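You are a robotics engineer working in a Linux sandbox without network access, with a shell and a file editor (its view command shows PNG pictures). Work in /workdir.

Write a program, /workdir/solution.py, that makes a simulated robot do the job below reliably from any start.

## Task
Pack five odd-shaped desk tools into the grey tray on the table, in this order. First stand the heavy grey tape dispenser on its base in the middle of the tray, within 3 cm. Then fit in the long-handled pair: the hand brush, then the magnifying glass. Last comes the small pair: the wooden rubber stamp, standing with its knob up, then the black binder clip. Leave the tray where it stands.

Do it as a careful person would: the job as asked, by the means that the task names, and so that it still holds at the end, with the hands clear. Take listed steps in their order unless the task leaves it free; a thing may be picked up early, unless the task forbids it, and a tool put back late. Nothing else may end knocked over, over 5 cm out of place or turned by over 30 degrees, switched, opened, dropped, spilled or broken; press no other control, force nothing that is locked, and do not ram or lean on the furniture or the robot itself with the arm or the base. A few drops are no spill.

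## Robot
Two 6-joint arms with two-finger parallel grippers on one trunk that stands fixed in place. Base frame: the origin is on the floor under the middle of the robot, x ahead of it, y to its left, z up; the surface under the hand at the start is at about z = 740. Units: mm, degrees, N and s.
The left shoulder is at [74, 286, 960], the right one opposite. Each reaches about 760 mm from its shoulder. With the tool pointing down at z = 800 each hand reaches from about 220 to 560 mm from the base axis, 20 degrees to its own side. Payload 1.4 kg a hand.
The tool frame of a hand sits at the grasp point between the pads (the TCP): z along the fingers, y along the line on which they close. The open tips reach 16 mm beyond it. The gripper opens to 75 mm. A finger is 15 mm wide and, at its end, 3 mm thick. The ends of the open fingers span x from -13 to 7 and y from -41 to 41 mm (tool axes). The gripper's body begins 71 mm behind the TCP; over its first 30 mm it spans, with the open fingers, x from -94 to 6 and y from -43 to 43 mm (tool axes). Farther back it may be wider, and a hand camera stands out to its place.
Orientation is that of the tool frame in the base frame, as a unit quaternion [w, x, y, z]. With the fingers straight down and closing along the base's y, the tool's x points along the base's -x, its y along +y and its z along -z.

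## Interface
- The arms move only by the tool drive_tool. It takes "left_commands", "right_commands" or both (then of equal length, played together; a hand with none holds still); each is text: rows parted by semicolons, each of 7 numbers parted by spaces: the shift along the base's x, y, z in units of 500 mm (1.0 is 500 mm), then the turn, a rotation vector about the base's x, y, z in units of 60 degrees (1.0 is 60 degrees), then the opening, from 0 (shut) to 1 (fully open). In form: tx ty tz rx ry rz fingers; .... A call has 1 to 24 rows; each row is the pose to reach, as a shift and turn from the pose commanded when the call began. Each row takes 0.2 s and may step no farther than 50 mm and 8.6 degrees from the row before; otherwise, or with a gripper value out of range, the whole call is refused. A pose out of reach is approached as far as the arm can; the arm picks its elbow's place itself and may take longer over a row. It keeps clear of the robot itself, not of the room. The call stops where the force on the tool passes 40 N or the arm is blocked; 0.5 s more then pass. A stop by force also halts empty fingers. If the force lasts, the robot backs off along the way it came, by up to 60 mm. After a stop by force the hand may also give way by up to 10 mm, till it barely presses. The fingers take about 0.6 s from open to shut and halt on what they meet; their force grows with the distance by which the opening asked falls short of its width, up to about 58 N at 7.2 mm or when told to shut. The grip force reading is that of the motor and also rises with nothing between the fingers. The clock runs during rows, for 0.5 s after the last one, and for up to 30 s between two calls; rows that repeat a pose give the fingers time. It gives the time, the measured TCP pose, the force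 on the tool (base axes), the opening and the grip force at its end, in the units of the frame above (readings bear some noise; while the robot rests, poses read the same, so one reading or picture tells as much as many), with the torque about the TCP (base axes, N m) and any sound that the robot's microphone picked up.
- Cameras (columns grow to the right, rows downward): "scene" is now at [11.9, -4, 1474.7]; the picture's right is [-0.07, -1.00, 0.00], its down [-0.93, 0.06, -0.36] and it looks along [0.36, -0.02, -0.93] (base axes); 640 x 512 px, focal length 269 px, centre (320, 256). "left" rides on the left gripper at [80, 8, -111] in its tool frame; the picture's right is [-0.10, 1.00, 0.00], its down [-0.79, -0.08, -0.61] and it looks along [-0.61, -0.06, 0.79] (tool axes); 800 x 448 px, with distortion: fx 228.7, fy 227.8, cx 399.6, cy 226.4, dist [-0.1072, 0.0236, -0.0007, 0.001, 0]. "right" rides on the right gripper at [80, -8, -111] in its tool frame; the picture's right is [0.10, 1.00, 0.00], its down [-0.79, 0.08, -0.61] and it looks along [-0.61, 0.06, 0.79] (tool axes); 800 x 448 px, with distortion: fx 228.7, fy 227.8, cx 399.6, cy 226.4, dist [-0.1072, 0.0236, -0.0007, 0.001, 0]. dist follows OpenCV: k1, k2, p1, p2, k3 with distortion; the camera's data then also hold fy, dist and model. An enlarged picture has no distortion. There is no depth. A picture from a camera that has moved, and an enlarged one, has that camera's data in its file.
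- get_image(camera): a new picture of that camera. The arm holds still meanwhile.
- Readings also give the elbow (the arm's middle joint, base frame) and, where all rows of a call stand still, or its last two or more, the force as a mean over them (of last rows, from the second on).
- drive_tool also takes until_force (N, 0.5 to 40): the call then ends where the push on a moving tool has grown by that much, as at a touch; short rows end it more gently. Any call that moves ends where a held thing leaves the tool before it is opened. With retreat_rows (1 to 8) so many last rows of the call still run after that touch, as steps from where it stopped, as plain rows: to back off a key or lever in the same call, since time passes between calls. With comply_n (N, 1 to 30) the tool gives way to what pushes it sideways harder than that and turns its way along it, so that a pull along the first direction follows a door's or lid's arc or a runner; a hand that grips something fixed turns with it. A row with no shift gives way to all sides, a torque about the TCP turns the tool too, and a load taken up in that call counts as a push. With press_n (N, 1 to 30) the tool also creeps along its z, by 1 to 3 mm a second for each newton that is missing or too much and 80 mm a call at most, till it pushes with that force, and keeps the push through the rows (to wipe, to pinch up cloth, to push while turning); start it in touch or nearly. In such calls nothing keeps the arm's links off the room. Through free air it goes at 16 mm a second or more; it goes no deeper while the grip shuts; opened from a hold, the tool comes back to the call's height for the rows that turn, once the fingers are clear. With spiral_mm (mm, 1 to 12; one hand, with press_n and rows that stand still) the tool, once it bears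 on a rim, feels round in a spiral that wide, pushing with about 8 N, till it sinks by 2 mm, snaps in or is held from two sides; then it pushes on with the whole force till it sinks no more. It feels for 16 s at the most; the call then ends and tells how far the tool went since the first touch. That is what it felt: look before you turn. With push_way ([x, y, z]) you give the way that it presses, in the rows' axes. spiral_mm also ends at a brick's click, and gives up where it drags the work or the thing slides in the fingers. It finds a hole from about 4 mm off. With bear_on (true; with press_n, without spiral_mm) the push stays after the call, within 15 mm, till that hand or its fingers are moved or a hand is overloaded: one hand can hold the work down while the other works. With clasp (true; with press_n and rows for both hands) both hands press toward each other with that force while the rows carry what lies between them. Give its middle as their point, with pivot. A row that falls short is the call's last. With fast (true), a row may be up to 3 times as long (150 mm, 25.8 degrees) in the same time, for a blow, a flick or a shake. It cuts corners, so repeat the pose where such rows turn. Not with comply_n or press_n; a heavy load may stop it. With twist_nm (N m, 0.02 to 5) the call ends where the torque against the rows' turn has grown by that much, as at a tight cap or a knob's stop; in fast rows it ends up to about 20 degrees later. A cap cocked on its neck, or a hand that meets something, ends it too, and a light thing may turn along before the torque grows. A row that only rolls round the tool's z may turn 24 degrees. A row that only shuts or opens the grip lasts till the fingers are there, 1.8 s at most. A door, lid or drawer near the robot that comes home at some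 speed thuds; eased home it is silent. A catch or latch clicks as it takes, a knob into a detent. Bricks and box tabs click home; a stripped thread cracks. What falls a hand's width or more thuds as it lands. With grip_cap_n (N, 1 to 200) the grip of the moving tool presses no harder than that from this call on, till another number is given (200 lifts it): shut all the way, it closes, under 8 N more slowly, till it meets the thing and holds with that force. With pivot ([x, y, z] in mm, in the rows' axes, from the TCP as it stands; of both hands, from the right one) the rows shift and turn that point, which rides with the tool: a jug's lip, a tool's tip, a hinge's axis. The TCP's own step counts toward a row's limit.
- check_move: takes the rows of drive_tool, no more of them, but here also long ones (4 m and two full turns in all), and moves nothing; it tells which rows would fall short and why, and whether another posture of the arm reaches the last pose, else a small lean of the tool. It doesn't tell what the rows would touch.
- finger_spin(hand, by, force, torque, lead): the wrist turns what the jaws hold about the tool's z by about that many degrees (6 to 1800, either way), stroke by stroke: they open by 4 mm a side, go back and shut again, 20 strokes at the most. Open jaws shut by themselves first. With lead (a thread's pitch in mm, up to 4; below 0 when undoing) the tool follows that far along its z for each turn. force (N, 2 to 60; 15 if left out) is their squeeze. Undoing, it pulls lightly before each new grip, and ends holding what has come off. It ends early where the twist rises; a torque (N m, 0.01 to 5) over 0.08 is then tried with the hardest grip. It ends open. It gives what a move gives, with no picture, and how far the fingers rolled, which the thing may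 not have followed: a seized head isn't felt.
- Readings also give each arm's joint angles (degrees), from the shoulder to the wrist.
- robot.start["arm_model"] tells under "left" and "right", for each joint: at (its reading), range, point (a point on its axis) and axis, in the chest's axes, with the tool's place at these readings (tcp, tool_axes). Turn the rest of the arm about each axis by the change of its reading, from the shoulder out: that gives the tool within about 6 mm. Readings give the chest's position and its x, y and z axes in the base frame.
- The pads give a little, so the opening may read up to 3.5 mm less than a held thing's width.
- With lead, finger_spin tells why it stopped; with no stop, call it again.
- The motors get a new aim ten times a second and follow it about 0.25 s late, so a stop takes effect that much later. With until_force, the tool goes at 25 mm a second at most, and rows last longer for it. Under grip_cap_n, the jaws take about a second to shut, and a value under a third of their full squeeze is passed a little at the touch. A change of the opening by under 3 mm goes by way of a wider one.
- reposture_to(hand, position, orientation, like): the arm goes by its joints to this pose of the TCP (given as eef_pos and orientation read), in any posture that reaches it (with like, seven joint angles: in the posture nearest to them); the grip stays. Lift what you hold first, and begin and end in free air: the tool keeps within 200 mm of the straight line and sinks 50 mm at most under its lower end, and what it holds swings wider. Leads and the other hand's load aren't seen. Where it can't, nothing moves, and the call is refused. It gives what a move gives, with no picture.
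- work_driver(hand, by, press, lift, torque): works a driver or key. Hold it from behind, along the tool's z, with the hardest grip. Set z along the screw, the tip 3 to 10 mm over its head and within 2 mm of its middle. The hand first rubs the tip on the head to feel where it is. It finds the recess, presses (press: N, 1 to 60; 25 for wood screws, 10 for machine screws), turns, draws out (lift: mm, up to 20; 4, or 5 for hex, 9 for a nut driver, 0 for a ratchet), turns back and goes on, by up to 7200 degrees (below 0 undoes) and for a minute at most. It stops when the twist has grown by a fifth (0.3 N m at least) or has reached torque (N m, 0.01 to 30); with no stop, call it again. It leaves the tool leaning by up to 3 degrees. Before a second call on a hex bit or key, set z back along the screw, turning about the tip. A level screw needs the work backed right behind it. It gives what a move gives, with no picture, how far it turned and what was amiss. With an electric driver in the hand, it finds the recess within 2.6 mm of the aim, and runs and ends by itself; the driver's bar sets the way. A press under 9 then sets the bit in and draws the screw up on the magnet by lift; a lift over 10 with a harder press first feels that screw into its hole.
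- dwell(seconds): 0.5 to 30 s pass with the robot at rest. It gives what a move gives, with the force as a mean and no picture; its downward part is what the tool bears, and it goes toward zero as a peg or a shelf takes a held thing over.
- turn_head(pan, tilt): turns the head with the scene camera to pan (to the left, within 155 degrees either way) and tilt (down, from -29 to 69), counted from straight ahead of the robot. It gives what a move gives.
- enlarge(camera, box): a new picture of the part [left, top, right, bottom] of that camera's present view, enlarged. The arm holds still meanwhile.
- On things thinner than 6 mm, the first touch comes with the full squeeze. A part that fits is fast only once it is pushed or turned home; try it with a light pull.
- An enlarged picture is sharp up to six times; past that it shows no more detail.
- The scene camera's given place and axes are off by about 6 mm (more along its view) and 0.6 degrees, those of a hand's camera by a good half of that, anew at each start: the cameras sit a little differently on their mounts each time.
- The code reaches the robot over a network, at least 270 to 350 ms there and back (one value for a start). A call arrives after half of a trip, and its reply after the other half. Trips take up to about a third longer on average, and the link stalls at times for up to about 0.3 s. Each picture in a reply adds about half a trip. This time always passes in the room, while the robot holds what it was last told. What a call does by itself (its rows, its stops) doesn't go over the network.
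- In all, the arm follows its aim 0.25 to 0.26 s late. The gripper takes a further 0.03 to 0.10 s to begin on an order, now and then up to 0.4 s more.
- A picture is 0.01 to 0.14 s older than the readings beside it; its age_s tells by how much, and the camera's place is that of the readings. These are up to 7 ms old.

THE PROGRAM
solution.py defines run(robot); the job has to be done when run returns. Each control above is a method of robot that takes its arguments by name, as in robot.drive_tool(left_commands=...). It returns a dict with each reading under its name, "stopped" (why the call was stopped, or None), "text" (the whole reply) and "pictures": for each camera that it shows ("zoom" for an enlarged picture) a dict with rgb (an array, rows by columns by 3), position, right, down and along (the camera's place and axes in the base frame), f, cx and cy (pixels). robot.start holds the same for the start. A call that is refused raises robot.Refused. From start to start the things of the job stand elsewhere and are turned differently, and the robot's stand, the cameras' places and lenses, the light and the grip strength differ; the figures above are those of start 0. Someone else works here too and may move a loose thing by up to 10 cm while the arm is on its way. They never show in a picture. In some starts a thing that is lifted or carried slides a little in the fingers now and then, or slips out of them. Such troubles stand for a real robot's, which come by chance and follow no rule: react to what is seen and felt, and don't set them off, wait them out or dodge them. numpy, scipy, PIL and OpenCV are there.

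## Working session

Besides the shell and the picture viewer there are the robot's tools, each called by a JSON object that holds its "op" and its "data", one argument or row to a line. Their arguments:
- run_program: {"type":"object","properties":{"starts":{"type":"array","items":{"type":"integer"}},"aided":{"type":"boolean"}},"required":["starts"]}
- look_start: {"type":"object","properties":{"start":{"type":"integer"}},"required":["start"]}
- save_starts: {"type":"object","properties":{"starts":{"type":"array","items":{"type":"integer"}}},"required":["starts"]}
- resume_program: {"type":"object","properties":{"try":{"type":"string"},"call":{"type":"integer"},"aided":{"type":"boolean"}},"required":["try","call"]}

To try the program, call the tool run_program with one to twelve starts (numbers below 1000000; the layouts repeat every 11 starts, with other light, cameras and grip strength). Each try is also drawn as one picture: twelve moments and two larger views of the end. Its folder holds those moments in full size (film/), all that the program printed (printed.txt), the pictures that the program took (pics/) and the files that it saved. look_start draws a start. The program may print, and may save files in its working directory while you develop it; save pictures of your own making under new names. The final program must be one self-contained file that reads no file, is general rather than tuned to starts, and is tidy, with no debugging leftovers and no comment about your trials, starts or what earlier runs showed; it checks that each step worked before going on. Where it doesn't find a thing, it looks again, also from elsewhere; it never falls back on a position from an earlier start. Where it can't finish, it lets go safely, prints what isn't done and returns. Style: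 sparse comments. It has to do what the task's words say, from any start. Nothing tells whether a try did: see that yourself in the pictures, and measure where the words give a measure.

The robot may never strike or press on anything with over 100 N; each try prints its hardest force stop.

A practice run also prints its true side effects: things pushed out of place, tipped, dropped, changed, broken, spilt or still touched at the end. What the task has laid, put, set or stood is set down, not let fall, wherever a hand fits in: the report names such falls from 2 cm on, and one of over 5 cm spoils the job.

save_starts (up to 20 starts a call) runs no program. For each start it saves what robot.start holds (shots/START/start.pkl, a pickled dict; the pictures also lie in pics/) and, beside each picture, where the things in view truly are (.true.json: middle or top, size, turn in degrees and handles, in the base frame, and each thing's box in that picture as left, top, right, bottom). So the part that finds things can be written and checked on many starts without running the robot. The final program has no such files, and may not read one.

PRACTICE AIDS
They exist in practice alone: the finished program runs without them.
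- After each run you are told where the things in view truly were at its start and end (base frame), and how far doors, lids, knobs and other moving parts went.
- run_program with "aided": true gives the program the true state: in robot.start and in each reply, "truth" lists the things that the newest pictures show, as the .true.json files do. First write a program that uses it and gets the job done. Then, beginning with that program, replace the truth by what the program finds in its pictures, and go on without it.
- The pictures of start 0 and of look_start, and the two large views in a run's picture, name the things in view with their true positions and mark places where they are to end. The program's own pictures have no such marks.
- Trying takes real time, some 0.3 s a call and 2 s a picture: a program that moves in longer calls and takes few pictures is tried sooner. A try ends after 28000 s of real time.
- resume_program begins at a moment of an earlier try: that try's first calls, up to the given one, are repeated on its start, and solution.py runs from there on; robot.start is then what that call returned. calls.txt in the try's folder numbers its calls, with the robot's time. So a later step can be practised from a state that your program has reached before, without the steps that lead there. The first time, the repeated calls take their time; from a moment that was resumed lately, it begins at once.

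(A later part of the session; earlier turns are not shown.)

{"op": "run_program", "data": {
  "starts": [105,106,107,108,109,110,111,112,113,114,115,116],
  "aided": true
}}

```text
start 105: the program ran to its end; ended at 350 s after 217 calls; force stops 0; side effects: none; picture: runs/025_start105/film.png
truly, at the start (base frame, mm): tape dispenser middle [507.0, -272.0, 776.0], turned -90.0 degrees; letter tray top [410.0, 17.0, 744.0], turned -90.0 degrees; hand brush middle [389.0, 197.0, 779.0], turned 9.0 degrees; magnifying glass middle [561.0, 343.0, 749.0], turned -163.0 degrees; rubber stamp middle [356.0, -340.0, 779.0], turned 36.0 degrees; binder clip middle [452.0, -154.0, 748.0], turned 49.0 degrees; letter tray middle [410.0, 17.0, 772.0], turned -90.0 degrees; pink notebook cover middle [654.0, 137.0, 785.0], turned to -0.0 degrees (shut 0.0, open 185.0); pink notebook middle [654.0, 139.0, 771.0], turned 4.0 degrees; left box latch middle [684.0, -113.0, 876.0], turned to 120.0 degrees (shut 0.0, open 120.0); right box latch middle [684.0, -483.0, 876.0], turned to 120.0 degrees (shut 0.0, open 120.0); lilac notebook cover middle [700.0, -51.0, 778.0], turned to -0.0 degrees (shut 0.0, open 185.0)
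truly, at the end (base frame, mm): tape dispenser middle [421.0, 8.0, 780.0], turned -12.0 degrees; letter tray top [410.0, 17.0, 744.0], turned -90.0 degrees; hand brush middle [413.0, 85.0, 783.0], turned -5.0 degrees; magnifying glass middle [358.0, -58.0, 753.0], turned 170.0 degrees; rubber stamp middle [524.0, -42.0, 783.0], turned 60.0 degrees; binder clip middle [288.0, 40.0, 752.0], turned 45.0 degrees
truly, parts that move: pink notebook cover turns from 0 (shut) to 185 (open) degrees: -0 at the start, -0 to -0 on the way, -0 at the end; left box latch turns from 0 (shut) to 120 (open) degrees: 120 at the start, 120 to 120 on the way, 120 at the end; right box latch turns from 0 (shut) to 120 (open) degrees: 120 at the start, 120 to 120 on the way, 120 at the end; lilac notebook cover turns from 0 (shut) to 185 (open) degrees: -0 at the start, -0 to -0 on the way, -0 at the end; four-sticker case lid turns from 0 (shut) to 175 (open) degrees: -0 at the start, -0 to -0 on the way, -0 at the end; white notebook cover turns from 0 (shut) to 185 (open) degrees: -0 at the start, -0 to -0 on the way, -0 at the end; flowered notebook cover turns from 0 (shut) to 185 (open) degrees: -0 at the start, -0 to -0 on the way, -0 at the end; three-sticker case catch turns from 0 (shut) to 80 (open) degrees: -0 at the start, -0 to -0 on the way, -0 at the end
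All five tools are packed.

start 106: the program ran to its end; ended at 337 s after 208 calls; force stops 0; side effects: none; picture: runs/025_start106/film.png
truly, at the start (base frame, mm): tape dispenser middle [506.0, -257.0, 776.0], turned -90.0 degrees; letter tray top [460.0, -33.0, 744.0], turned -90.0 degrees; hand brush middle [438.0, 145.0, 779.0], turned 0.0 degrees; magnifying glass middle [576.0, 317.0, 749.0], turned 121.0 degrees; rubber stamp middle [444.0, -385.0, 779.0], turned 106.0 degrees; binder clip middle [427.0, -224.0, 748.0], turned -123.0 degrees; letter tray middle [460.0, -33.0, 772.0], turned -90.0 degrees; left box latch middle [734.0, -163.0, 876.0], turned to 120.0 degrees (shut 0.0, open 120.0); pink notebook cover middle [704.0, 87.0, 785.0], turned to -0.0 degrees (shut 0.0, open 185.0); pink notebook middle [704.0, 89.0, 771.0], turned 4.0 degrees; storage box middle [734.0, -348.0, 822.0], turned -90.0 degrees
truly, at the end (base frame, mm): tape dispenser middle [473.0, -44.0, 780.0], turned -12.0 degrees; letter tray top [460.0, -32.0, 744.0], turned -90.0 degrees; hand brush middle [466.0, 34.0, 783.0], turned -4.0 degrees; magnifying glass middle [405.0, -107.0, 753.0], turned 170.0 degrees; rubber stamp middle [554.0, -117.0, 783.0], turned -178.0 degrees; binder clip middle [348.0, -24.0, 752.0], turned -104.0 degrees
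truly, parts that move: left box latch turns from 0 (shut) to 120 (open) degrees: 120 at the start, 120 to 120 on the way, 120 at the end; pink notebook cover turns from 0 (shut) to 185 (open) degrees: -0 at the start, -0 to -0 on the way, -0 at the end; lilac notebook cover turns from 0 (shut) to 185 (open) degrees: -0 at the start, -0 to -0 on the way, -0 at the end; right box latch turns from 0 (shut) to 120 (open) degrees: 120 at the start, 120 to 120 on the way, 120 at the end; four-sticker case lid turns from 0 (shut) to 175 (open) degrees: -0 at the start, -0 to -0 on the way, -0 at the end; flowered notebook cover turns from 0 (shut) to 185 (open) degrees: -0 at the start, -0 to -0 on the way, -0 at the end; three-sticker case catch turns from 0 (shut) to 80 (open) degrees: -0 at the start, -0 to -0 on the way, -0 at the end; white notebook cover turns from 0 (shut) to 185 (open) degrees: -0 at the start, -0 to -0 on the way, -0 at the end
All five tools are packed.

start 107: the program ran to its end; ended at 313 s after 210 calls; force stops 0; side effects: none; picture: runs/025_start107/film.png
truly, at the start (base frame, mm): tape dispenser middle [441.0, -243.0, 776.0], turned -90.0 degrees; letter tray top [410.0, 17.0, 744.0], turned -90.0 degrees; hand brush middle [390.0, 197.0, 779.0], turned -3.0 degrees; magnifying glass middle [451.0, 363.0, 749.0], turned 24.0 degrees; rubber stamp middle [355.0, -185.0, 779.0], turned 84.0 degrees; binder clip middle [332.0, -276.0, 748.0], turned -2.0 degrees; letter tray middle [410.0, 17.0, 772.0], turned -90.0 degrees; pink notebook cover middle [654.0, 137.0, 785.0], turned to -0.0 degrees (shut 0.0, open 185.0); pink notebook middle [654.0, 139.0, 771.0], turned 4.0 degrees; right box latch middle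 [684.0, -483.0, 876.0], turned to 120.0 degrees (shut 0.0, open 120.0)
truly, at the end (base frame, mm): tape dispenser middle [422.0, 4.0, 780.0], turned -12.0 degrees; letter tray top [410.0, 18.0, 744.0], turned -90.0 degrees; hand brush middle [417.0, 84.0, 783.0], turned -6.0 degrees; magnifying glass middle [285.0, -2.0, 753.0], turned -75.0 degrees; rubber stamp middle [322.0, 31.0, 783.0], turned 92.0 degrees; binder clip middle [381.0, -63.0, 752.0], turned 0.0 degrees
truly, parts that move: pink notebook cover turns from 0 (shut) to 185 (open) degrees: -0 at the start, -0 to -0 on the way, -0 at the end; right box latch turns from 0 (shut) to 120 (open) degrees: 120 at the start, 120 to 120 on the way, 120 at the end; left box latch turns from 0 (shut) to 120 (open) degrees: 120 at the start, 120 to 120 on the way, 120 at the end; lilac notebook cover turns from 0 (shut) to 185 (open) degrees: -0 at the start, -0 to -0 on the way, -0 at the end; four-sticker case lid turns from 0 (shut) to 175 (open) degrees: -0 at the start, -0 to -0 on the way, -0 at the end; flowered notebook cover turns from 0 (shut) to 185 (open) degrees: -0 at the start, -0 to -0 on the way, -0 at the end; three-sticker case catch turns from 0 (shut) to 80 (open) degrees: -0 at the start, -0 to -0 on the way, -0 at the end
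All five tools are packed.

start 108: the program ran to its end; ended at 342 s after 212 calls; force stops 0; side effects: none; picture: runs/025_start108/film.png
truly, at the start (base frame, mm): tape dispenser middle [460.0, -322.0, 776.0], turned -90.0 degrees; letter tray top [410.0, -33.0, 744.0], turned -90.0 degrees; hand brush middle [394.0, 122.0, 779.0], turned -2.0 degrees; magnifying glass middle [344.0, 319.0, 749.0], turned -103.0 degrees; rubber stamp middle [322.0, -360.0, 779.0], turned -70.0 degrees; binder clip middle [386.0, -217.0, 748.0], turned -166.0 degrees; letter tray middle [410.0, -33.0, 772.0], turned -90.0 degrees; left box latch middle [684.0, -163.0, 876.0], turned to 120.0 degrees (shut 0.0, open 120.0); pink notebook cover middle [654.0, 87.0, 785.0], turned to -0.0 degrees (shut 0.0, open 185.0); pink notebook middle [654.0, 89.0, 771.0], turned 4.0 degrees; storage box middle [684.0, -348.0, 822.0], turned -90.0 degrees
truly, at the end (base frame, mm): tape dispenser middle [423.0, -46.0, 780.0], turned -12.0 degrees; letter tray top [410.0, -33.0, 744.0], turned -90.0 degrees; hand brush middle [413.0, 34.0, 783.0], turned -10.0 degrees; magnifying glass middle [293.0, -52.0, 753.0], turned -75.0 degrees; rubber stamp middle [532.0, -93.0, 783.0], turned -105.0 degrees; binder clip middle [390.0, -111.0, 752.0], turned 1.0 degrees
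truly, parts that move: left box latch turns from 0 (shut) to 120 (open) degrees: 120 at the start, 120 to 120 on the way, 120 at the end; pink notebook cover turns from 0 (shut) to 185 (open) degrees: -0 at the start, -0 to -0 on the way, -0 at the end; right box latch turns from 0 (shut) to 120 (open) degrees: 120 at the start, 120 to 120 on the way, 120 at the end; lilac notebook cover turns from 0 (shut) to 185 (open) degrees: -0 at the start, -0 to -0 on the way, -0 at the end; four-sticker case lid turns from 0 (shut) to 175 (open) degrees: -0 at the start, -0 to -0 on the way, -0 at the end; flowered notebook cover turns from 0 (shut) to 185 (open) degrees: -0 at the start, -0 to -0 on the way, -0 at the end; three-sticker case catch turns from 0 (shut) to 80 (open) degrees: -0 at the start, -0 to -0 on the way, -0 at the end
All five tools are packed.

start 109: the program ran to its end; ended at 352 s after 220 calls; force stops 0; side effects: none; picture: runs/025_start109/film.png
truly, at the start (base frame, mm): tape dispenser middle [552.0, -267.0, 776.0], turned -90.0 degrees; letter tray top [460.0, -33.0, 744.0], turned -90.0 degrees; hand brush middle [438.0, 145.0, 779.0], turned 0.0 degrees; magnifying glass middle [554.0, 304.0, 749.0], turned 43.0 degrees; rubber stamp middle [478.0, -255.0, 779.0], turned -95.0 degrees; binder clip middle [373.0, -298.0, 748.0], turned -176.0 degrees; letter tray middle [460.0, -33.0, 772.0], turned -90.0 degrees
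truly, at the end (base frame, mm): tape dispenser middle [468.0, -44.0, 780.0], turned -12.0 degrees; letter tray top [460.0, -33.0, 744.0], turned -90.0 degrees; hand brush middle [466.0, 35.0, 783.0], turned -5.0 degrees; magnifying glass middle [341.0, -49.0, 753.0], turned -71.0 degrees; rubber stamp middle [578.0, -89.0, 783.0], turned -105.0 degrees; binder clip middle [423.0, -112.0, 752.0], turned 6.0 degrees
truly, parts that move: left box latch turns from 0 (shut) to 120 (open) degrees: 120 at the start, 120 to 120 on the way, 120 at the end; lilac notebook cover turns from 0 (shut) to 185 (open) degrees: -0 at the start, -0 to -0 on the way, -0 at the end; right box latch turns from 0 (shut) to 120 (open) degrees: 120 at the start, 120 to 120 on the way, 120 at the end; four-sticker case lid turns from 0 (shut) to 175 (open) degrees: -0 at the start, -0 to -0 on the way, -0 at the end; pink notebook cover turns from 0 (shut) to 185 (open) degrees: -0 at the start, -0 to -0 on the way, -0 at the end; flowered notebook cover turns from 0 (shut) to 185 (open) degrees: -0 at the start, -0 to -0 on the way, -0 at the end; three-sticker case catch turns from 0 (shut) to 80 (open) degrees: -0 at the start, -0 to -0 on the way, -0 at the end
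All five tools are packed.

start 110: the program ran to its end; ended at 340 s after 208 calls; force stops 0; side effects: none; picture: runs/025_start110/film.png
truly, at the start (base frame, mm): tape dispenser middle [431.0, -403.0, 776.0], turned -90.0 degrees; letter tray top [410.0, -33.0, 744.0], turned -90.0 degrees; hand brush middle [388.0, 145.0, 779.0], turned 0.0 degrees; magnifying glass middle [466.0, 290.0, 749.0], turned 71.0 degrees; rubber stamp middle [338.0, -398.0, 779.0], turned -66.0 degrees; binder clip middle [327.0, -212.0, 748.0], turned 108.0 degrees; letter tray middle [410.0, -33.0, 772.0], turned -90.0 degrees; pink notebook cover middle [654.0, 87.0, 785.0], turned to -0.0 degrees (shut 0.0, open 185.0); pink notebook middle [654.0, 89.0, 771.0], turned 4.0 degrees
truly, at the end (base frame, mm): tape dispenser middle [421.0, -44.0, 780.0], turned -12.0 degrees; letter tray top [410.0, -33.0, 744.0], turned -90.0 degrees; hand brush middle [413.0, 33.0, 783.0], turned -6.0 degrees; magnifying glass middle [293.0, -54.0, 753.0], turned -69.0 degrees; rubber stamp middle [527.0, -96.0, 783.0], turned 60.0 degrees; binder clip middle [404.0, -104.0, 752.0], turned 75.0 degrees
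truly, parts that move: pink notebook cover turns from 0 (shut) to 185 (open) degrees: -0 at the start, -0 to -0 on the way, -0 at the end; right box latch turns from 0 (shut) to 120 (open) degrees: 120 at the start, 120 to 120 on the way, 120 at the end; left box latch turns from 0 (shut) to 120 (open) degrees: 120 at the start, 120 to 120 on the way, 120 at the end; lilac notebook cover turns from 0 (shut) to 185 (open) degrees: -0 at the start, -0 to -0 on the way, -0 at the end; four-sticker case lid turns from 0 (shut) to 175 (open) degrees: -0 at the start, -0 to -0 on the way, -0 at the end; flowered notebook cover turns from 0 (shut) to 185 (open) degrees: -0 at the start, -0 to -0 on the way, -0 at the end; white notebook cover turns from 0 (shut) to 185 (open) degrees: -0 at the start, -0 to -0 on the way, -0 at the end
All five tools are packed.

start 111: the program ran to its end; ended at 333 s after 206 calls; force stops 0; side effects: none; picture: runs/025_start111/film.png
truly, at the start (base frame, mm): tape dispenser middle [515.0, -421.0, 776.0], turned -90.0 degrees; letter tray top [460.0, -33.0, 744.0], turned -90.0 degrees; hand brush middle [438.0, 124.0, 779.0], turned 0.0 degrees; magnifying glass middle [457.0, 347.0, 749.0], turned -31.0 degrees; rubber stamp middle [527.0, -297.0, 779.0], turned -60.0 degrees; binder clip middle [462.0, -203.0, 748.0], turned -143.0 degrees; letter tray middle [460.0, -33.0, 772.0], turned -90.0 degrees; left box latch middle [734.0, -163.0, 876.0], turned to 120.0 degrees (shut 0.0, open 120.0); pink notebook cover middle [704.0, 87.0, 785.0], turned to -0.0 degrees (shut 0.0, open 185.0); pink notebook middle [704.0, 89.0, 771.0], turned 4.0 degrees; storage box middle [734.0, -348.0, 822.0],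 turned -90.0 degrees
truly, at the end (base frame, mm): tape dispenser middle [469.0, -45.0, 780.0], turned -12.0 degrees; letter tray top [460.0, -33.0, 744.0], turned -90.0 degrees; hand brush middle [466.0, 30.0, 783.0], turned -11.0 degrees; magnifying glass middle [341.0, -57.0, 753.0], turned -75.0 degrees; rubber stamp middle [579.0, -92.0, 783.0], turned -105.0 degrees; binder clip middle [451.0, -112.0, 752.0], turned -89.0 degrees
truly, parts that move: left box latch turns from 0 (shut) to 120 (open) degrees: 120 at the start, 120 to 120 on the way, 120 at the end; pink notebook cover turns from 0 (shut) to 185 (open) degrees: -0 at the start, -0 to -0 on the way, -0 at the end; right box latch turns from 0 (shut) to 120 (open) degrees: 120 at the start, 120 to 120 on the way, 120 at the end; lilac notebook cover turns from 0 (shut) to 185 (open) degrees: -0 at the start, -0 to -0 on the way, -0 at the end; four-sticker case lid turns from 0 (shut) to 175 (open) degrees: -0 at the start, -0 to -0 on the way, -0 at the end; flowered notebook cover turns from 0 (shut) to 185 (open) degrees: -0 at the start, -0 to -0 on the way, -0 at the end; three-sticker case catch turns from 0 (shut) to 80 (open) degrees: -0 at the start, -0 to -0 on the way, -0 at the end
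All five tools are packed.

start 112: the program ran to its end; ended at 320 s after 209 calls; force stops 0; side effects: none; picture: runs/025_start112/film.png
truly, at the start (base frame, mm): tape dispenser middle [419.0, -373.0, 776.0], turned -90.0 degrees; letter tray top [366.0, 13.0, 744.0], turned -89.0 degrees; hand brush middle [338.0, 195.0, 779.0], turned 0.0 degrees; magnifying glass middle [342.0, 314.0, 749.0], turned 156.0 degrees; rubber stamp middle [338.0, -274.0, 779.0], turned -144.0 degrees; binder clip middle [300.0, -180.0, 748.0], turned -49.0 degrees; letter tray middle [366.0, 13.0, 772.0], turned -89.0 degrees; left box latch middle [634.0, -113.0, 876.0], turned to 120.0 degrees (shut 0.0, open 120.0); storage box middle [634.0, -298.0, 822.0], turned -90.0 degrees; pink notebook cover middle [604.0, 137.0, 785.0], turned to -0.0 degrees (shut 0.0, open 185.0); pink notebook middle [604.0, 139.0, 771.0], turned 4.0 degrees; lilac notebook cover middle [650.0, -51.0, 778.0], turned to -0.0 degrees (shut 0.0, open 185.0); lilac notebook middle [652.0, -50.0, 764.0], turned -111.0 degrees; right box latch middle [634.0, -483.0, 876.0], turned to 120.0 degrees (shut 0.0, open 120.0)
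truly, at the end (base frame, mm): tape dispenser middle [378.0, 2.0, 780.0], turned -12.0 degrees; letter tray top [366.0, 13.0, 744.0], turned -89.0 degrees; hand brush middle [369.0, 80.0, 783.0], turned -5.0 degrees; magnifying glass middle [313.0, -60.0, 753.0], turned 170.0 degrees; rubber stamp middle [495.0, -5.0, 783.0], turned -104.0 degrees; binder clip middle [254.0, 32.0, 752.0], turned 0.0 degrees; right box latch middle [634.0, -483.0, 876.0], turned to 120.0 degrees (shut 0.0, open 120.0)
truly, parts that move: left box latch turns from 0 (shut) to 120 (open) degrees: 120 at the start, 120 to 120 on the way, 120 at the end; pink notebook cover turns from 0 (shut) to 185 (open) degrees: -0 at the start, -0 to -0 on the way, -0 at the end; lilac notebook cover turns from 0 (shut) to 185 (open) degrees: -0 at the start, -0 to -0 on the way, -0 at the end; right box latch turns from 0 (shut) to 120 (open) degrees: 120 at the start, 120 to 120 on the way, 120 at the end; four-sticker case lid turns from 0 (shut) to 175 (open) degrees: -0 at the start, -0 to -0 on the way, -0 at the end; flowered notebook cover turns from 0 (shut) to 185 (open) degrees: -0 at the start, -0 to -0 on the way, -0 at the end; three-sticker case catch turns from 0 (shut) to 80 (open) degrees: -0 at the start, -0 to -0 on the way, -0 at the end
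All five tools are packed.

start 113: the program ran to its end; ended at 343 s after 217 calls; force stops 0; side effects: none; picture: runs/025_start113/film.png
truly, at the start (base frame, mm): tape dispenser middle [442.0, -325.0, 776.0], turned -90.0 degrees; letter tray top [410.0, 17.0, 744.0], turned -90.0 degrees; hand brush middle [388.0, 195.0, 779.0], turned 0.0 degrees; magnifying glass middle [406.0, 420.0, 749.0], turned 19.0 degrees; rubber stamp middle [324.0, -313.0, 779.0], turned -130.0 degrees; binder clip middle [417.0, -166.0, 748.0], turned -127.0 degrees; letter tray middle [410.0, 17.0, 772.0], turned -90.0 degrees; left box latch middle [684.0, -113.0, 876.0], turned to 120.0 degrees (shut 0.0, open 120.0); storage box middle [684.0, -298.0, 822.0], turned -90.0 degrees; pink notebook cover middle [654.0, 137.0, 785.0], turned to -0.0 degrees (shut 0.0, open 185.0); pink notebook middle [654.0, 139.0, 771.0], turned 4.0 degrees; lilac notebook cover middle [700.0, -51.0, 778.0], turned to -0.0 degrees (shut 0.0, open 185.0); lilac notebook middle [702.0, -50.0, 764.0], turned -111.0 degrees
truly, at the end (base frame, mm): tape dispenser middle [421.0, 7.0, 780.0], turned -12.0 degrees; letter tray top [410.0, 18.0, 744.0], turned -90.0 degrees; hand brush middle [412.0, 87.0, 783.0], turned -5.0 degrees; magnifying glass middle [295.0, -9.0, 753.0], turned -70.0 degrees; rubber stamp middle [524.0, -45.0, 783.0], turned -120.0 degrees; binder clip middle [392.0, -57.0, 752.0], turned 0.0 degrees
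truly, parts that move: left box latch turns from 0 (shut) to 120 (open) degrees: 120 at the start, 120 to 120 on the way, 120 at the end; pink notebook cover turns from 0 (shut) to 185 (open) degrees: -0 at the start, -0 to -0 on the way, -0 at the end; lilac notebook cover turns from 0 (shut) to 185 (open) degrees: -0 at the start, -0 to -0 on the way, -0 at the end; right box latch turns from 0 (shut) to 120 (open) degrees: 120 at the start, 120 to 120 on the way, 120 at the end; four-sticker case lid turns from 0 (shut) to 175 (open) degrees: -0 at the start, -0 to -0 on the way, -0 at the end; flowered notebook cover turns from 0 (shut) to 185 (open) degrees: -0 at the start, -0 to -0 on the way, -0 at the end; three-sticker case catch turns from 0 (shut) to 80 (open) degrees: -0 at the start, -0 to -0 on the way, -0 at the end
the tape dispenser isn't where it was
All five tools are packed.

start 114: the program ran to its end; ended at 331 s after 213 calls; force stops 0; side effects: none; picture: runs/025_start114/film.png
truly, at the start (base frame, mm): tape dispenser middle [516.0, -362.0, 776.0], turned -90.0 degrees; letter tray top [410.0, 17.0, 744.0], turned -90.0 degrees; hand brush middle [388.0, 195.0, 779.0], turned 0.0 degrees; magnifying glass middle [466.0, 372.0, 749.0], turned 153.0 degrees; rubber stamp middle [348.0, -391.0, 779.0], turned 38.0 degrees; binder clip middle [400.0, -166.0, 748.0], turned 112.0 degrees; letter tray middle [410.0, 17.0, 772.0], turned -90.0 degrees; pink notebook cover middle [654.0, 137.0, 785.0], turned to -0.0 degrees (shut 0.0, open 185.0); pink notebook middle [654.0, 139.0, 771.0], turned 4.0 degrees; left box latch middle [684.0, -113.0, 876.0], turned to 120.0 degrees (shut 0.0, open 120.0); storage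 box middle [684.0, -298.0, 822.0], turned -90.0 degrees; lilac notebook cover middle [700.0, -51.0, 778.0], turned to -0.0 degrees (shut 0.0, open 185.0)
truly, at the end (base frame, mm): tape dispenser middle [422.0, 5.0, 780.0], turned -12.0 degrees; letter tray top [410.0, 17.0, 744.0], turned -90.0 degrees; hand brush middle [414.0, 85.0, 783.0], turned -6.0 degrees; magnifying glass middle [360.0, -53.0, 753.0], turned 175.0 degrees; rubber stamp middle [522.0, -52.0, 783.0], turned 75.0 degrees; binder clip middle [284.0, 35.0, 752.0], turned 165.0 degrees
truly, parts that move: pink notebook cover turns from 0 (shut) to 185 (open) degrees: -0 at the start, -0 to -0 on the way, -0 at the end; left box latch turns from 0 (shut) to 120 (open) degrees: 120 at the start, 120 to 120 on the way, 120 at the end; lilac notebook cover turns from 0 (shut) to 185 (open) degrees: -0 at the start, -0 to -0 on the way, -0 at the end; right box latch turns from 0 (shut) to 120 (open) degrees: 120 at the start, 120 to 120 on the way, 120 at the end; four-sticker case lid turns from 0 (shut) to 175 (open) degrees: -0 at the start, -0 to -0 on the way, -0 at the end; flowered notebook cover turns from 0 (shut) to 185 (open) degrees: -0 at the start, -0 to -0 on the way, -0 at the end; white notebook cover turns from 0 (shut) to 185 (open) degrees: -0 at the start, -0 to -0 on the way, -0 at the end; three-sticker case catch turns from 0 (shut) to 80 (open) degrees: -0 at the start, -0 to -0 on the way, -0 at the end
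All five tools are packed.

start 115: the program ran to its end; ended at 328 s after 206 calls; force stops 0; side effects: none; picture: runs/025_start115/film.png
truly, at the start (base frame, mm): tape dispenser middle [469.0, -364.0, 776.0], turned -90.0 degrees; letter tray top [360.0, 17.0, 744.0], turned -90.0 degrees; hand brush middle [339.0, 178.0, 779.0], turned -1.0 degrees; magnifying glass middle [368.0, 429.0, 749.0], turned 3.0 degrees; rubber stamp middle [311.0, -333.0, 779.0], turned -154.0 degrees; binder clip middle [386.0, -212.0, 748.0], turned -11.0 degrees; letter tray middle [360.0, 17.0, 772.0], turned -90.0 degrees; pink notebook cover middle [604.0, 137.0, 785.0], turned to -0.0 degrees (shut 0.0, open 185.0); pink notebook middle [604.0, 139.0, 771.0], turned 4.0 degrees; right box latch middle [634.0, -483.0, 876.0], turned to 120.0 degrees (shut 0.0, open 120.0); left box latch middle [634.0, -113.0, 876.0], turned to 120.0 degrees (shut 0.0, open 120.0); lilac notebook cover middle [650.0, -51.0, 778.0], turned to -0.0 degrees (shut 0.0, open 185.0); lilac notebook middle [652.0, -50.0, 764.0], turned -111.0 degrees
truly, at the end (base frame, mm): tape dispenser middle [370.0, 5.0, 780.0], turned -13.0 degrees; letter tray top [360.0, 17.0, 744.0], turned -90.0 degrees; hand brush middle [365.0, 86.0, 783.0], turned -5.0 degrees; magnifying glass middle [243.0, 2.0, 753.0], turned -71.0 degrees; rubber stamp middle [478.0, -47.0, 783.0], turned -120.0 degrees; binder clip middle [338.0, -63.0, 752.0], turned -1.0 degrees; right box latch middle [634.0, -483.0, 876.0], turned to 120.0 degrees (shut 0.0, open 120.0)
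truly, parts that move: pink notebook cover turns from 0 (shut) to 185 (open) degrees: -0 at the start, -0 to -0 on the way, -0 at the end; right box latch turns from 0 (shut) to 120 (open) degrees: 120 at the start, 120 to 120 on the way, 120 at the end; left box latch turns from 0 (shut) to 120 (open) degrees: 120 at the start, 120 to 120 on the way, 120 at the end; lilac notebook cover turns from 0 (shut) to 185 (open) degrees: -0 at the start, -0 to -0 on the way, -0 at the end; four-sticker case lid turns from 0 (shut) to 175 (open) degrees: -0 at the start, -0 to -0 on the way, -0 at the end; flowered notebook cover turns from 0 (shut) to 185 (open) degrees: -0 at the start, -0 to -0 on the way, -0 at the end; white notebook cover turns from 0 (shut) to 185 (open) degrees: -0 at the start, -0 to -0 on the way, -0 at the end; three-sticker case catch turns from 0 (shut) to 80 (open) degrees: -0 at the start, -0 to -0 on the way, -0 at the end
All five tools are packed.

start 116: the program ran to its end; ended at 326 s after 213 calls; force stops 0; side effects: none; picture: runs/025_start116/film.png
truly, at the start (base frame, mm): tape dispenser middle [507.0, -272.0, 776.0], turned -90.0 degrees; letter tray top [410.0, 17.0, 744.0], turned -90.0 degrees; hand brush middle [389.0, 197.0, 779.0], turned 9.0 degrees; magnifying glass middle [561.0, 343.0, 749.0], turned -163.0 degrees; rubber stamp middle [356.0, -340.0, 779.0], turned 36.0 degrees; binder clip middle [452.0, -154.0, 748.0], turned 49.0 degrees; letter tray middle [410.0, 17.0, 772.0], turned -90.0 degrees; pink notebook cover middle [654.0, 137.0, 785.0], turned to -0.0 degrees (shut 0.0, open 185.0); pink notebook middle [654.0, 139.0, 771.0], turned 4.0 degrees; right box latch middle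 [684.0, -483.0, 876.0], turned to 120.0 degrees (shut 0.0, open 120.0)
truly, at the end (base frame, mm): tape dispenser middle [419.0, 5.0, 780.0], turned -13.0 degrees; letter tray top [410.0, 18.0, 744.0], turned -90.0 degrees; hand brush middle [416.0, 85.0, 783.0], turned -5.0 degrees; magnifying glass middle [355.0, -59.0, 753.0], turned 170.0 degrees; rubber stamp middle [526.0, -44.0, 783.0], turned 60.0 degrees; binder clip middle [286.0, 40.0, 752.0], turned 45.0 degrees
truly, parts that move: pink notebook cover turns from 0 (shut) to 185 (open) degrees: -0 at the start, -0 to -0 on the way, -0 at the end; right box latch turns from 0 (shut) to 120 (open) degrees: 120 at the start, 120 to 120 on the way, 120 at the end; left box latch turns from 0 (shut) to 120 (open) degrees: 120 at the start, 120 to 120 on the way, 120 at the end; lilac notebook cover turns from 0 (shut) to 185 (open) degrees: -0 at the start, -0 to -0 on the way, -0 at the end; four-sticker case lid turns from 0 (shut) to 175 (open) degrees: -0 at the start, -0 to -0 on the way, -0 at the end; white notebook cover turns from 0 (shut) to 185 (open) degrees: -0 at the start, -0 to -0 on the way, -0 at the end; flowered notebook cover turns from 0 (shut) to 185 (open) degrees: -0 at the start, -0 to -0 on the way, -0 at the end; three-sticker case catch turns from 0 (shut) to 80 (open) degrees: -0 at the start, -0 to -0 on the way, -0 at the end
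All five tools are packed.
```

```bash
cd /workdir && cp -r src src_v5 && python build.py final && wc solution.py && python -m py_compile solution.py && cat build.py && sed -n 1,420p solution.py
```

```text
 1642  9979 82154 solution.py
import glob,sys
src=''.join(open(f).read() for f in sorted(glob.glob('/workdir/src/*.py')))
if __name__=='__main__':
    if 'final' in sys.argv: src=''.join(l for l in src.splitlines(True) if '# DEV' not in l)
    else: src+=open('/workdir/dev_tail.py').read()
    open('/workdir/solution.py','w').write(src)
import copy
import itertools
from collections import Counter, namedtuple
from contextlib import suppress

import cv2
import numpy as np
from scipy.ndimage import median_filter
from scipy.spatial import ConvexHull
from scipy.spatial.transform import Rotation

TABLE = 740.0
UP = np.array([0.0, 0.0, 1.0])
GREY, DARK, WOOD, TAPE, HAIR, WIRE, BULK = range(7)


# ---------------------------------------------------------------- geometry

def unit(v):
    return v / np.maximum(np.linalg.norm(v, axis=-1, keepdims=True), 1e-9)


def frame(shift=(0, 0, 0), turn=(0, 0, 0)):
    """4x4 pose, or a stack of them, from a shift in mm and a rotation vector in degrees."""
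    shift, turn = np.broadcast_arrays(np.array(shift, float), np.array(turn, float))
    pose = np.zeros((*shift.shape[:-1], 4, 4))
    pose[..., :3, :3] = Rotation.from_rotvec(turn.copy(), degrees=True).as_matrix()
    pose[..., :3, 3], pose[..., 3, 3] = shift, 1
    return pose


def about(pivot, shift=(0, 0, 0), turn=(0, 0, 0)):
    return frame(np.add(pivot, shift), turn) @ frame(np.negative(pivot))


def inv(pose):
    return np.linalg.inv(pose)


def apply(pose, points):
    """Points carried by a pose, or by each of a stack of poses."""
    shift = pose[:3, 3] if pose.ndim == 2 else pose[..., None, :3, 3]
    return np.asarray(points) @ np.swapaxes(pose[..., :3, :3], -1, -2) + shift


def turn_of(pose):
    return Rotation.from_matrix(pose[..., :3, :3]).as_rotvec(degrees=True)


def apart(pose, other):
    """The shift and the turn from the other pose to this one."""
    return np.concatenate([(pose - other)[..., :3, 3], turn_of(pose @ inv(other))], -1)


def alike(poses, pose, shift, turn):
    return (np.linalg.norm(apart(poses, pose).reshape(-1, 2, 3), axis=2) < (shift, turn)).all(1)


def slant(v):
    return np.degrees(np.arccos(np.clip(v[..., 2], -1, 1)))


def heading(v):
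    return np.degrees(np.arctan2(v[..., 1], v[..., 0]))


def wrap(angle):
    return (angle + 180) % 360 - 180


def ramp(value, low, high):
    return np.clip((value - low) / (high - low), 0, 1)


def sieved(points, size):
    """One point for each cube of that size."""
    return points[np.unique(np.floor(points / size).astype(int) @ (1, 2000, 4000000), return_index=True)[1]]


def thinned(weight, count):
    """About count indices, spread in proportion to weight."""
    total = np.cumsum(weight)
    return np.searchsorted(total, (np.arange(count) + 0.5) / count * total[-1])


# ---------------------------------------------------------------- shapes

def bar(rows, bevel=0.0):
    """Rings of a bar along x from rows (x, y0, y1, z0, z1)."""
    rings = []
    for x, y0, y1, z0, z1 in rows:
        b = min(bevel, 0.4 * abs(y1 - y0), 0.4 * abs(z1 - z0))
        ring = [(y0, z0), (y1, z0), (y1, z1), (y0, z1)]
        if bevel:
            ring = [(y0 + b, z0), (y1 - b, z0), (y1, z0 + b), (y1, z1 - b),
                    (y1 - b, z1), (y0 + b, z1), (y0, z1 - b), (y0, z0 + b)]
        rings.append([(x, y, z) for y, z in ring])
    return np.array(rings, float)


def box(x0, x1, y0, y1, z0, z1):
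    return bar([(x0, y0, y1, z0, z1), (x1, y0, y1, z0, z1)])


def turned(profile, axis, centre, squash=1.0, sides=20):
    """Rings of a body of revolution from rows (place on the axis, radius)."""
    a = np.arange(sides) * 2 * np.pi / sides
    rings = np.array([np.c_[np.full(sides, s), r * np.cos(a), squash * r * np.sin(a)] for s, r in profile])
    return np.roll(rings, axis, axis=2) + centre


def mirrored(rings, axis=1):
    return rings * np.where(np.arange(3) == axis, -1, 1)


def skin(rings):
    """Outward-facing triangles over a stack of rings; capped unless it closes on itself."""
    k, m = rings.shape[:2]
    index = np.arange(k * m).reshape(k, m)
    closed = np.allclose(rings[0], rings[-1])
    if closed:
        index[-1] = index[0]
    a, d = index[:-1], index[1:]
    b, c = np.roll(a, -1, 1), np.roll(d, -1, 1)
    faces = [np.stack(f, -1).reshape(-1, 3) for f in ((a, b, c), (a, c, d))]
    if not closed:
        fan = np.array([(0, i, i + 1) for i in range(1, m - 1)])
        faces += [index[0][fan[:, ::-1]], index[-1][fan]]
    faces = np.vstack(faces)
    volume = np.linalg.det(rings.reshape(-1, 3)[faces]).sum()
    return faces if volume > 0 else faces[:, ::-1]


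class Shape:
    """A rigid model: triangles, points along its edges and points on its surface."""

    def __init__(self, parts, spacing=3.0):
        starts = np.cumsum([0] + [r.size // 3 for _, r in parts])
        faces = [skin(r) + s for (_, r), s in zip(parts, starts)]
        part = np.concatenate([np.full(len(f), i) for i, f in enumerate(faces)])
        stuff = np.array([m for m, _ in parts])[part]
        self.corners = np.vstack([r.reshape(-1, 3) for _, r in parts])
        self.faces = np.vstack(faces)
        self.triangles = tri = self.corners[self.faces]
        cross = np.cross(tri[:, 1] - tri[:, 0], tri[:, 2] - tri[:, 0])
        normal = unit(cross)
        hulls = [ConvexHull(r.reshape(-1, 3)).equations for _, r in parts]
        solid = [not np.allclose(r[0], r[-1]) for _, r in parts]

        owner = {(f[i], f[i - 2]): n for n, f in enumerate(self.faces.tolist()) for i in range(3)}
        rows = []
        for (a, b), one in owner.items():
            two = owner[b, a]
            if a < b and normal[one] @ normal[two] < 0.9995 and stuff[one] != BULK:
                n = max(1, round(np.linalg.norm(self.corners[b] - self.corners[a]) / spacing))
                rows += [(a, b, one, two, n, i) for i in range(n)]
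        a, b, one, two, n, i = np.array(rows, int).reshape(-1, 6).T
        step = (self.corners[b] - self.corners[a]) / n[:, None]
        point = self.corners[a] + step * (i + 0.5)[:, None]
        keep = np.ones(len(a), bool)
        for k, hull in enumerate(hulls):
            for p, q in ((one, two), (two, one)):
                inside = ((point + 0.5 * normal[p] - 0.3 * normal[q]) @ hull[:, :3].T + hull[:, 3] < 0).all(1)
                keep &= ~(inside & solid[k] & (part[one] != k) & (stuff[one] == parts[k][0]))
        self.edge, self.step, self.edge_stuff = point[keep], step[keep], stuff[one][keep]
        self.sides = np.stack([normal[one], normal[two]])[:, keep]
        self.sharp = (self.sides[0] * self.sides[1]).sum(1) < 0.6

        self.areas = np.linalg.norm(cross, axis=1) / 2
        self.surface, pick = self.scatter(spacing)
        self.normal, self.stuff = normal[pick], stuff[pick]
        self.cloud = self.berth = sieved(self.scatter(1.5)[0], 2)
        self.low, self.high = self.corners.min(0), self.corners.max(0)
        self.middle = (self.low + self.high) / 2
        self.radius = np.linalg.norm(self.high - self.low) / 2
        self.sketches = {}

    def scatter(self, spacing):
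        """Points all over the surface and the triangles they lie on."""
        rng = np.random.default_rng(0)
        pick = rng.choice(len(self.areas), int(self.areas.sum() / spacing ** 2), p=self.areas / self.areas.sum())
        return (rng.dirichlet(np.ones(3), len(pick))[:, :, None] * self.triangles[pick]).sum(1), pick

    def hides(self, eye, points, margin=2.0):
        """Which points lie behind this shape, seen from eye (all in the shape's frame)."""
        a, b, c = (self.triangles - eye).transpose(1, 0, 2)
        volume = (a * np.cross(b, c)).sum(1)
        front = volume < 0
        a, b, c = a[front], b[front], c[front]
        rays = (points - eye).astype(np.float32)
        u, v, w = (rays @ np.cross(p, q).T.astype(np.float32) for p, q in ((a, b), (b, c), (c, a)))
        short = (1 - margin / np.linalg.norm(rays, axis=1))[:, None]
        return ((u <= 0) & (v <= 0) & (w <= 0) & ((u + v + w) * short < volume[front])).any(1)

    def outline(self, eye):
        """Indices of the edge points seen from eye, and whether each is on a silhouette."""
        facing = ((eye - self.edge) * self.sides).sum(2) > 0
        rim = facing[0] != facing[1]
        seen = np.flatnonzero(rim | (facing[0] & self.sharp))
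        seen = seen[~self.hides(eye, self.edge[seen])]
        return seen, rim[seen]

    def sketch(self, eye):
        """A few edge points (with their directions) and tinted points (with their materials) seen from about eye."""
        key = tuple(np.round(4 * unit(eye - self.middle)))
        if key not in self.sketches:
            eye = self.middle + unit(np.array(key)) * 700
            seen, rim = self.outline(eye)
            weight = np.linalg.norm(np.cross(self.step[seen], unit(eye)), axis=1) * TRUST[self.edge_stuff[seen]]
            edges = seen[thinned(weight * np.where(rim, 1, 0.5), 48)]
            spots = self.tinted(eye, 12)
            self.sketches[key] = self.edge[edges], self.step[edges], self.surface[spots], self.stuff[spots]
        return self.sketches[key]

    def tinted(self, eye, count):
        """Indices of surface points seen from eye whose material has a telling colour."""
        facing = (unit(eye - self.surface) * self.normal).sum(1)
        spots = np.flatnonzero(np.isin(self.stuff, (DARK, WOOD, TAPE, HAIR)) & (facing > 0.4))[:10 * count]
        return spots[~self.hides(eye, self.surface[spots])][:count]


# ---------------------------------------------------------------- the things (mm; origin on the floor under the middle)

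def tray_shape():
    """Long axis along x, the open end at -x."""
    length, width, height, wall = 172, 127.2, 63.7, 2.2
    posts = [-length] + [-128.1 + 24.3 * i + side for i in range(12) for side in (-6.3, 6.3)] + [length]
    side = [box(-length, length, width - wall, width, *z) for z in ((0, 15.5), (49.9, height))]
    side += [box(a, b, width - wall, width, 15.5, 49.9) for a, b in zip(posts[::2], posts[1::2])]
    side.append(box(-length, wall - length, 97.2, width - wall, 8, height))
    side[-1][:, 0, 1] = 101
    parts = side + [mirrored(s) for s in side]
    parts += [box(a, b, wall - width, width - wall, 0, top) for a, b, top in
              ((length - wall, length, height), (-length, wall - length, 8), (wall - length, length - wall, 3))]
    for rings in parts:
        rings[..., :2] *= 1 - 4.1 * (1 - rings[..., 2:] / height) / np.array([length, width])
    return Shape([(GREY, rings) for rings in parts], 5)


def dispenser_shape():
    """The cutter at -x."""
    tops = [(-73.3, 48), (-71, 55.5), (-62, 55.5), (-54, 43.4), (-45, 32.4), (-33, 30.4), (0, 36), (20, 44.6),
            (36, 49.8), (58, 39), (70, 28.8), (73.8, 16.5)]
    wall = bar([(x, 17.4, 28.3, 0, z) for x, z in tops], 1.5)
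    hub = turned([(9.8, 16.4), (23, 16.4)], 1, (27, 0, 38.6))
    return Shape([(GREY, wall), (GREY, mirrored(wall)), (GREY, box(-74.5, -58.4, -17.4, 17.4, 0, 53)),
                  (GREY, box(-58.4, 76, -17.4, 17.4, 0, 10)), (DARK, hub), (DARK, mirrored(hub)),
                  (TAPE, turned([(-9.8, 33.2), (9.8, 33.2)], 1, (27, 0, 38.6), sides=28)),
                  (TAPE, bar([(-66, -9.8, 9.8, 55.9, 56.1), (21.4, -9.8, 9.8, 71.1, 71.3)]))])


def brush_shape():
    """On its bristles, the head at +x."""
    head = bar([(x, -w, w, 51, 60.5) for x, w in ((-20.6, 16.2), (105, 16.2), (138.2, 12.5))], 2.5)
    handle = bar([(x, -w, w, z0, z1) for x, w, z0, z1 in (
        (-140.5, 4.8, 65, 69), (-132, 9.8, 59.5, 73.8), (-100, 10, 54.4, 73.7), (-60, 10.5, 51.4, 70.3),
        (-18, 10.7, 52, 66.3), (6, 9.1, 52, 65.8))], 3.5)
    bristles = np.array([[(x, -25, 0), (x, 25, 0), (x, 10, 51), (x, -10, 51)] for x in (-11, 131.5)], float)
    shape = Shape([(GREY, head), (GREY, handle), (HAIR, bristles)])
    shape.cloud[:, 1] = shape.cloud[:, 1].clip(-18, 18)  # the outer bristles give way
    shape.berth = np.vstack([shape.cloud + (0, side, 2) for side in (-5, 5)])  # it tips easily
    return shape


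def magnifier_shape():
    """The lens at +x."""
    ring = turned([(3, 37.5), (3, 41.5), (12, 41.5), (12, 37.5), (3, 37.5)], 2, (52.5, 0, 0), sides=32)
    lens = turned([(4, 38.5), (10, 38.5)], 2, (52.5, 0, 0), sides=16)
    handle = turned([(-94.7, 3), (-92, 8), (-85, 11.6), (-70, 12.3), (-50, 11.8), (-25, 9), (-5, 7.7), (14, 8.8)],
                    0, (0, 0, 8.6), 0.75, 16)
    return Shape([(DARK, ring), (BULK, lens), (DARK, handle)])


def stamp_shape():
    block = bar([(x, -w, w, 2.5, top) for x, w, top in
                 ((-30.5, 12.7, 14.7), (-28.5, 14.7, 16.7), (28.5, 14.7, 16.7), (30.5, 12.7, 14.7))], 2)
    ball = [(60.1 - 18.3 * np.cos(a), 15.7 * np.sin(a)) for a in np.radians([40, 60, 80, 100, 120, 140, 158, 173])]
    knob = turned([(16.7, 9), (27, 8), (36, 7.5), (44, 9)] + ball, 2, (0, 0, 0))
    return Shape([(WOOD, block), (WOOD, knob), (BULK, box(-28, 28, -13, 13, 0, 2.5))], 2.5)


def clip_shape():
    """The wire handles at +y."""
    section = [(-23.5, 15.3), (-25.4, 1), (-10, 0), (-4.3, 5.5), (-8.3, 14.2)]
    body = np.array([[(x, y, z) for y, z in section] for x in (-15.8, 15.8)])
    path = np.array([(12.5, -4.5, 6), (5.3, 0.5, 5.5), (6.3, 21, 3.4), (3.5, 25, 3)])
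    path = np.vstack([path, mirrored(path, 0)[::-1]])
    side = np.cross(unit(np.gradient(path, axis=0)), UP)
    return Shape([(DARK, body), (WIRE, path[:, None] + np.stack([side, 0 * side + UP, -side, 0 * side - UP], 1))], 2)


def rounded(length, width, radius, z):
    angles = np.radians([quarter + a for quarter in (0, 90, 180, 270) for a in (1, 30, 60, 89)])
    ring = np.c_[np.cos(angles), np.sin(angles)]
    return np.c_[np.sign(ring) * (length - radius, width - radius) + radius * ring, np.full(len(ring), z)]


def crate_shape():
    """The glinting lines that show the clear storage box."""
    loops = [(133, 91, 16, -2), (160, 112, 32, 147), (151, 101, 21, 158)]
    return Shape([(WIRE, np.array([rounded(a + i, b + i, r + i, z + j) for i, j in ((0, 0), (1, 1), (0, 2), (-1, 1), (0, 0))]))
                  for a, b, r, z in loops], 6)


def finger_shape():
    """In the tool's frame, with the pad at y = 0."""
    rows = [(16, -3.5, 0, 2), (3, -17, 0, 3.4), (-17, -35, 0.7, 8.3), (-37, -52, 1.7, 17.5), (-52, -75, 2.9, 23.2),
            (-60, -95, 3.5, 24)]
    blade = np.array([[(back, y0, z), (7.3, y0, z), (7.3, y1, z), (back, y1, z)] for z, back, y0, y1 in rows], float)
    shape = Shape([(DARK, blade), (BULK, box(-95, 8, -30, 26, -72, -59))], 2)
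    shape.berth = np.vstack([shape.cloud, Shape([(BULK, blade[[0, -1]])], 12).cloud])
    return shape


TRAY = tray_shape()
CRATE = crate_shape()
CRATE_BULK = [(0, 136, 95), (112, 153, 103), (116, 198, 104), (136, 198, 106), (140, 198, 117), (168, 168, 117)]  # z, x, y
FINGER = finger_shape()
PALM = Shape([(BULK, box(-94, 8, -46, 46, -101, -64)), (BULK, box(-76, -12, -32, 32, -220, -101))], 12)
HAND_CAMERA = Shape([(BULK, box(64, 108, -28, 28, -145, -97)), (BULK, box(-12, 64, -15, 15, -150, -115))], 12)
WRIST = Shape([(BULK, turned([(30, 32), (92, 32)], 0, (0, 0, 0), sides=12))], 12)
MIRROR = np.diag([1, -1, 1, 1])


class Tool:
    """A thing to pack: its shape, the other ways it can lie, and where the pads may take it."""

    def __init__(self, name, shape, sure, spots, lying, rolls=(0,), upright=False, flat=False, span=360):
        self.name, self.shape, self.sure, self.upright, self.flat = name, shape, sure, upright, flat
        self.body = self.home = None
        self.set_down = False
        self.mirages = []
        self.rests = [self.resting(frame(turn=turn)) for turn in [(0, 0, 0)] + lying]
        self.yaws = np.arange(0, span, min(630 / shape.radius, 15))
        self.points = sieved(shape.cloud, 7)
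        grips = []
        for point, axis, depth, cost in spots:
            axis = unit(np.array(axis, float))
            for closing in (axis, -axis):
                base = frame(point)
                normal = unit(np.cross(closing, UP if abs(axis[2]) < 0.9 else (1, 0, 0)))
                base[:3, :3] = np.c_[normal, closing, np.cross(normal, closing)]
                for spin in range(0, 360, 10):
                    for roll in rolls:
                        pose = base @ frame(turn=(0, spin, 0)) @ frame(turn=(roll, 0, 0)) @ frame((2, 0, depth - 16))
                        x, y, z = apply(inv(pose), self.points).T
                        between = (z < 16) & (x < 8) & (x > z - 20)
                        if between.any() and not ((z < -54) & (np.abs(x) < 100) & (np.abs(y) < 50)).any():
                            grips.append((pose, 2 * np.abs(y[between]).max(), cost + (roll / (4 if flat else 7)) ** 2))
        self.grips, self.widths, self.costs = (np.array(column) for column in zip(*grips))

    def resting(self, turn):
        return frame((0, 0, -apply(turn, self.shape.cloud)[:, 2].min())) @ turn

    def rest_like(self, pose):
        """The way of lying that comes nearest to this pose."""
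        return max(self.rests, key=lambda rest: rest[2, :3] @ pose[2, :3])

    def distrust(self, hold):
        """Make grips like this one cost more."""
        self.costs += 1.5 * alike(self.grips, hold, 9, 14)


def level(*headings):
    return [(np.cos(a), np.sin(a), 0) for a in np.radians(headings)]


def make_tools():
    """In packing order. A spot is (point, closing axis, reach of the tips past it, cost)."""
    across, rolls = (0, 1, 0), (0, -8, 8, -16, 16)
    return [
        Tool("tape dispenser", dispenser_shape(), 0.58,
             [((x, 0, z), across, depth, cost) for x, z, depth, cost in
              ((4, 24, 14, 0), (-8, 24, 14, 1), (16, 24, 14, 1), (16, 34, 10, 1), (22, 38, 9, 2.5))],
             [(90, 0, 0), (-90, 0, 0)], rolls, upright=True, flat=True),
        Tool("hand brush", brush_shape(), 0.48,
             [((25, 0, 55), across, 13, 0), ((25, 0, 55), across, 8, 1), ((-40, 0, 60), across, 14, 2.5),
              ((-35, 0, 60), UP, 8, 1)],
             [(90, 0, 0), (-90, 0, 0), (180, 0, -4.7)]),
        Tool("magnifying glass", magnifier_shape(), 0.74,
             [((x, 0, 8.6), across, 6.5, cost) for x, cost in ((-6, 0), (-22, 0.7), (-45, 2.5))],
             [], rolls),
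        Tool("rubber stamp", stamp_shape(), 0.68,
             [((0, 0, 60), axis, 13, 0) for axis in level(0, 30, 60, 90, 120, 150)],
             [(91, 0, 0), (-91, 0, 0), (0, 103, 0), (0, -103, 0)], upright=True, span=180),
        Tool("binder clip", clip_shape(), 0.70,
             [((0, -16, 8), axis, 6, cost) for axis, cost in zip(level(0, -18, 18), (0, 3, 3))] + [((0, 12, 4), (1, 0, 0), 3, 5)],
             [(172, 0, 0), (83, 0, 0), (0, 90, 0)], rolls),
    ]


# ---------------------------------------------------------------- pictures

TRUST = np.array([1.0, 1.0, 1.0, 1.5, 0.4, 0.5, 0.0])  # how surely each material shows its edges
BINS = 10


class View:
    """A pinhole picture; pose holds the camera's right, down and forward axes and its place."""

    def __init__(self, rgb, pose, f, cx, cy):
        self.rgb, self.pose, self.f = rgb, pose, f
        self.centre = np.array([cx, cy]) - 0.5
        self.size = np.array(rgb.shape[1::-1])
        self.cache = {}

    @classmethod
    def of(cls, picture):
        pose = np.eye(4)
        axes = np.stack([picture[k] for k in ("right", "down", "along")], 1)
        pose[:3, :3] = Rotation.from_matrix(axes).as_matrix()
        pose[:3, 3] = picture["position"]
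        return cls(picture["rgb"], pose, picture["f"], picture["cx"], picture["cy"])

    def at(self, pose):
        view = copy.copy(self)
        view.pose = pose
        return view

    @property
```

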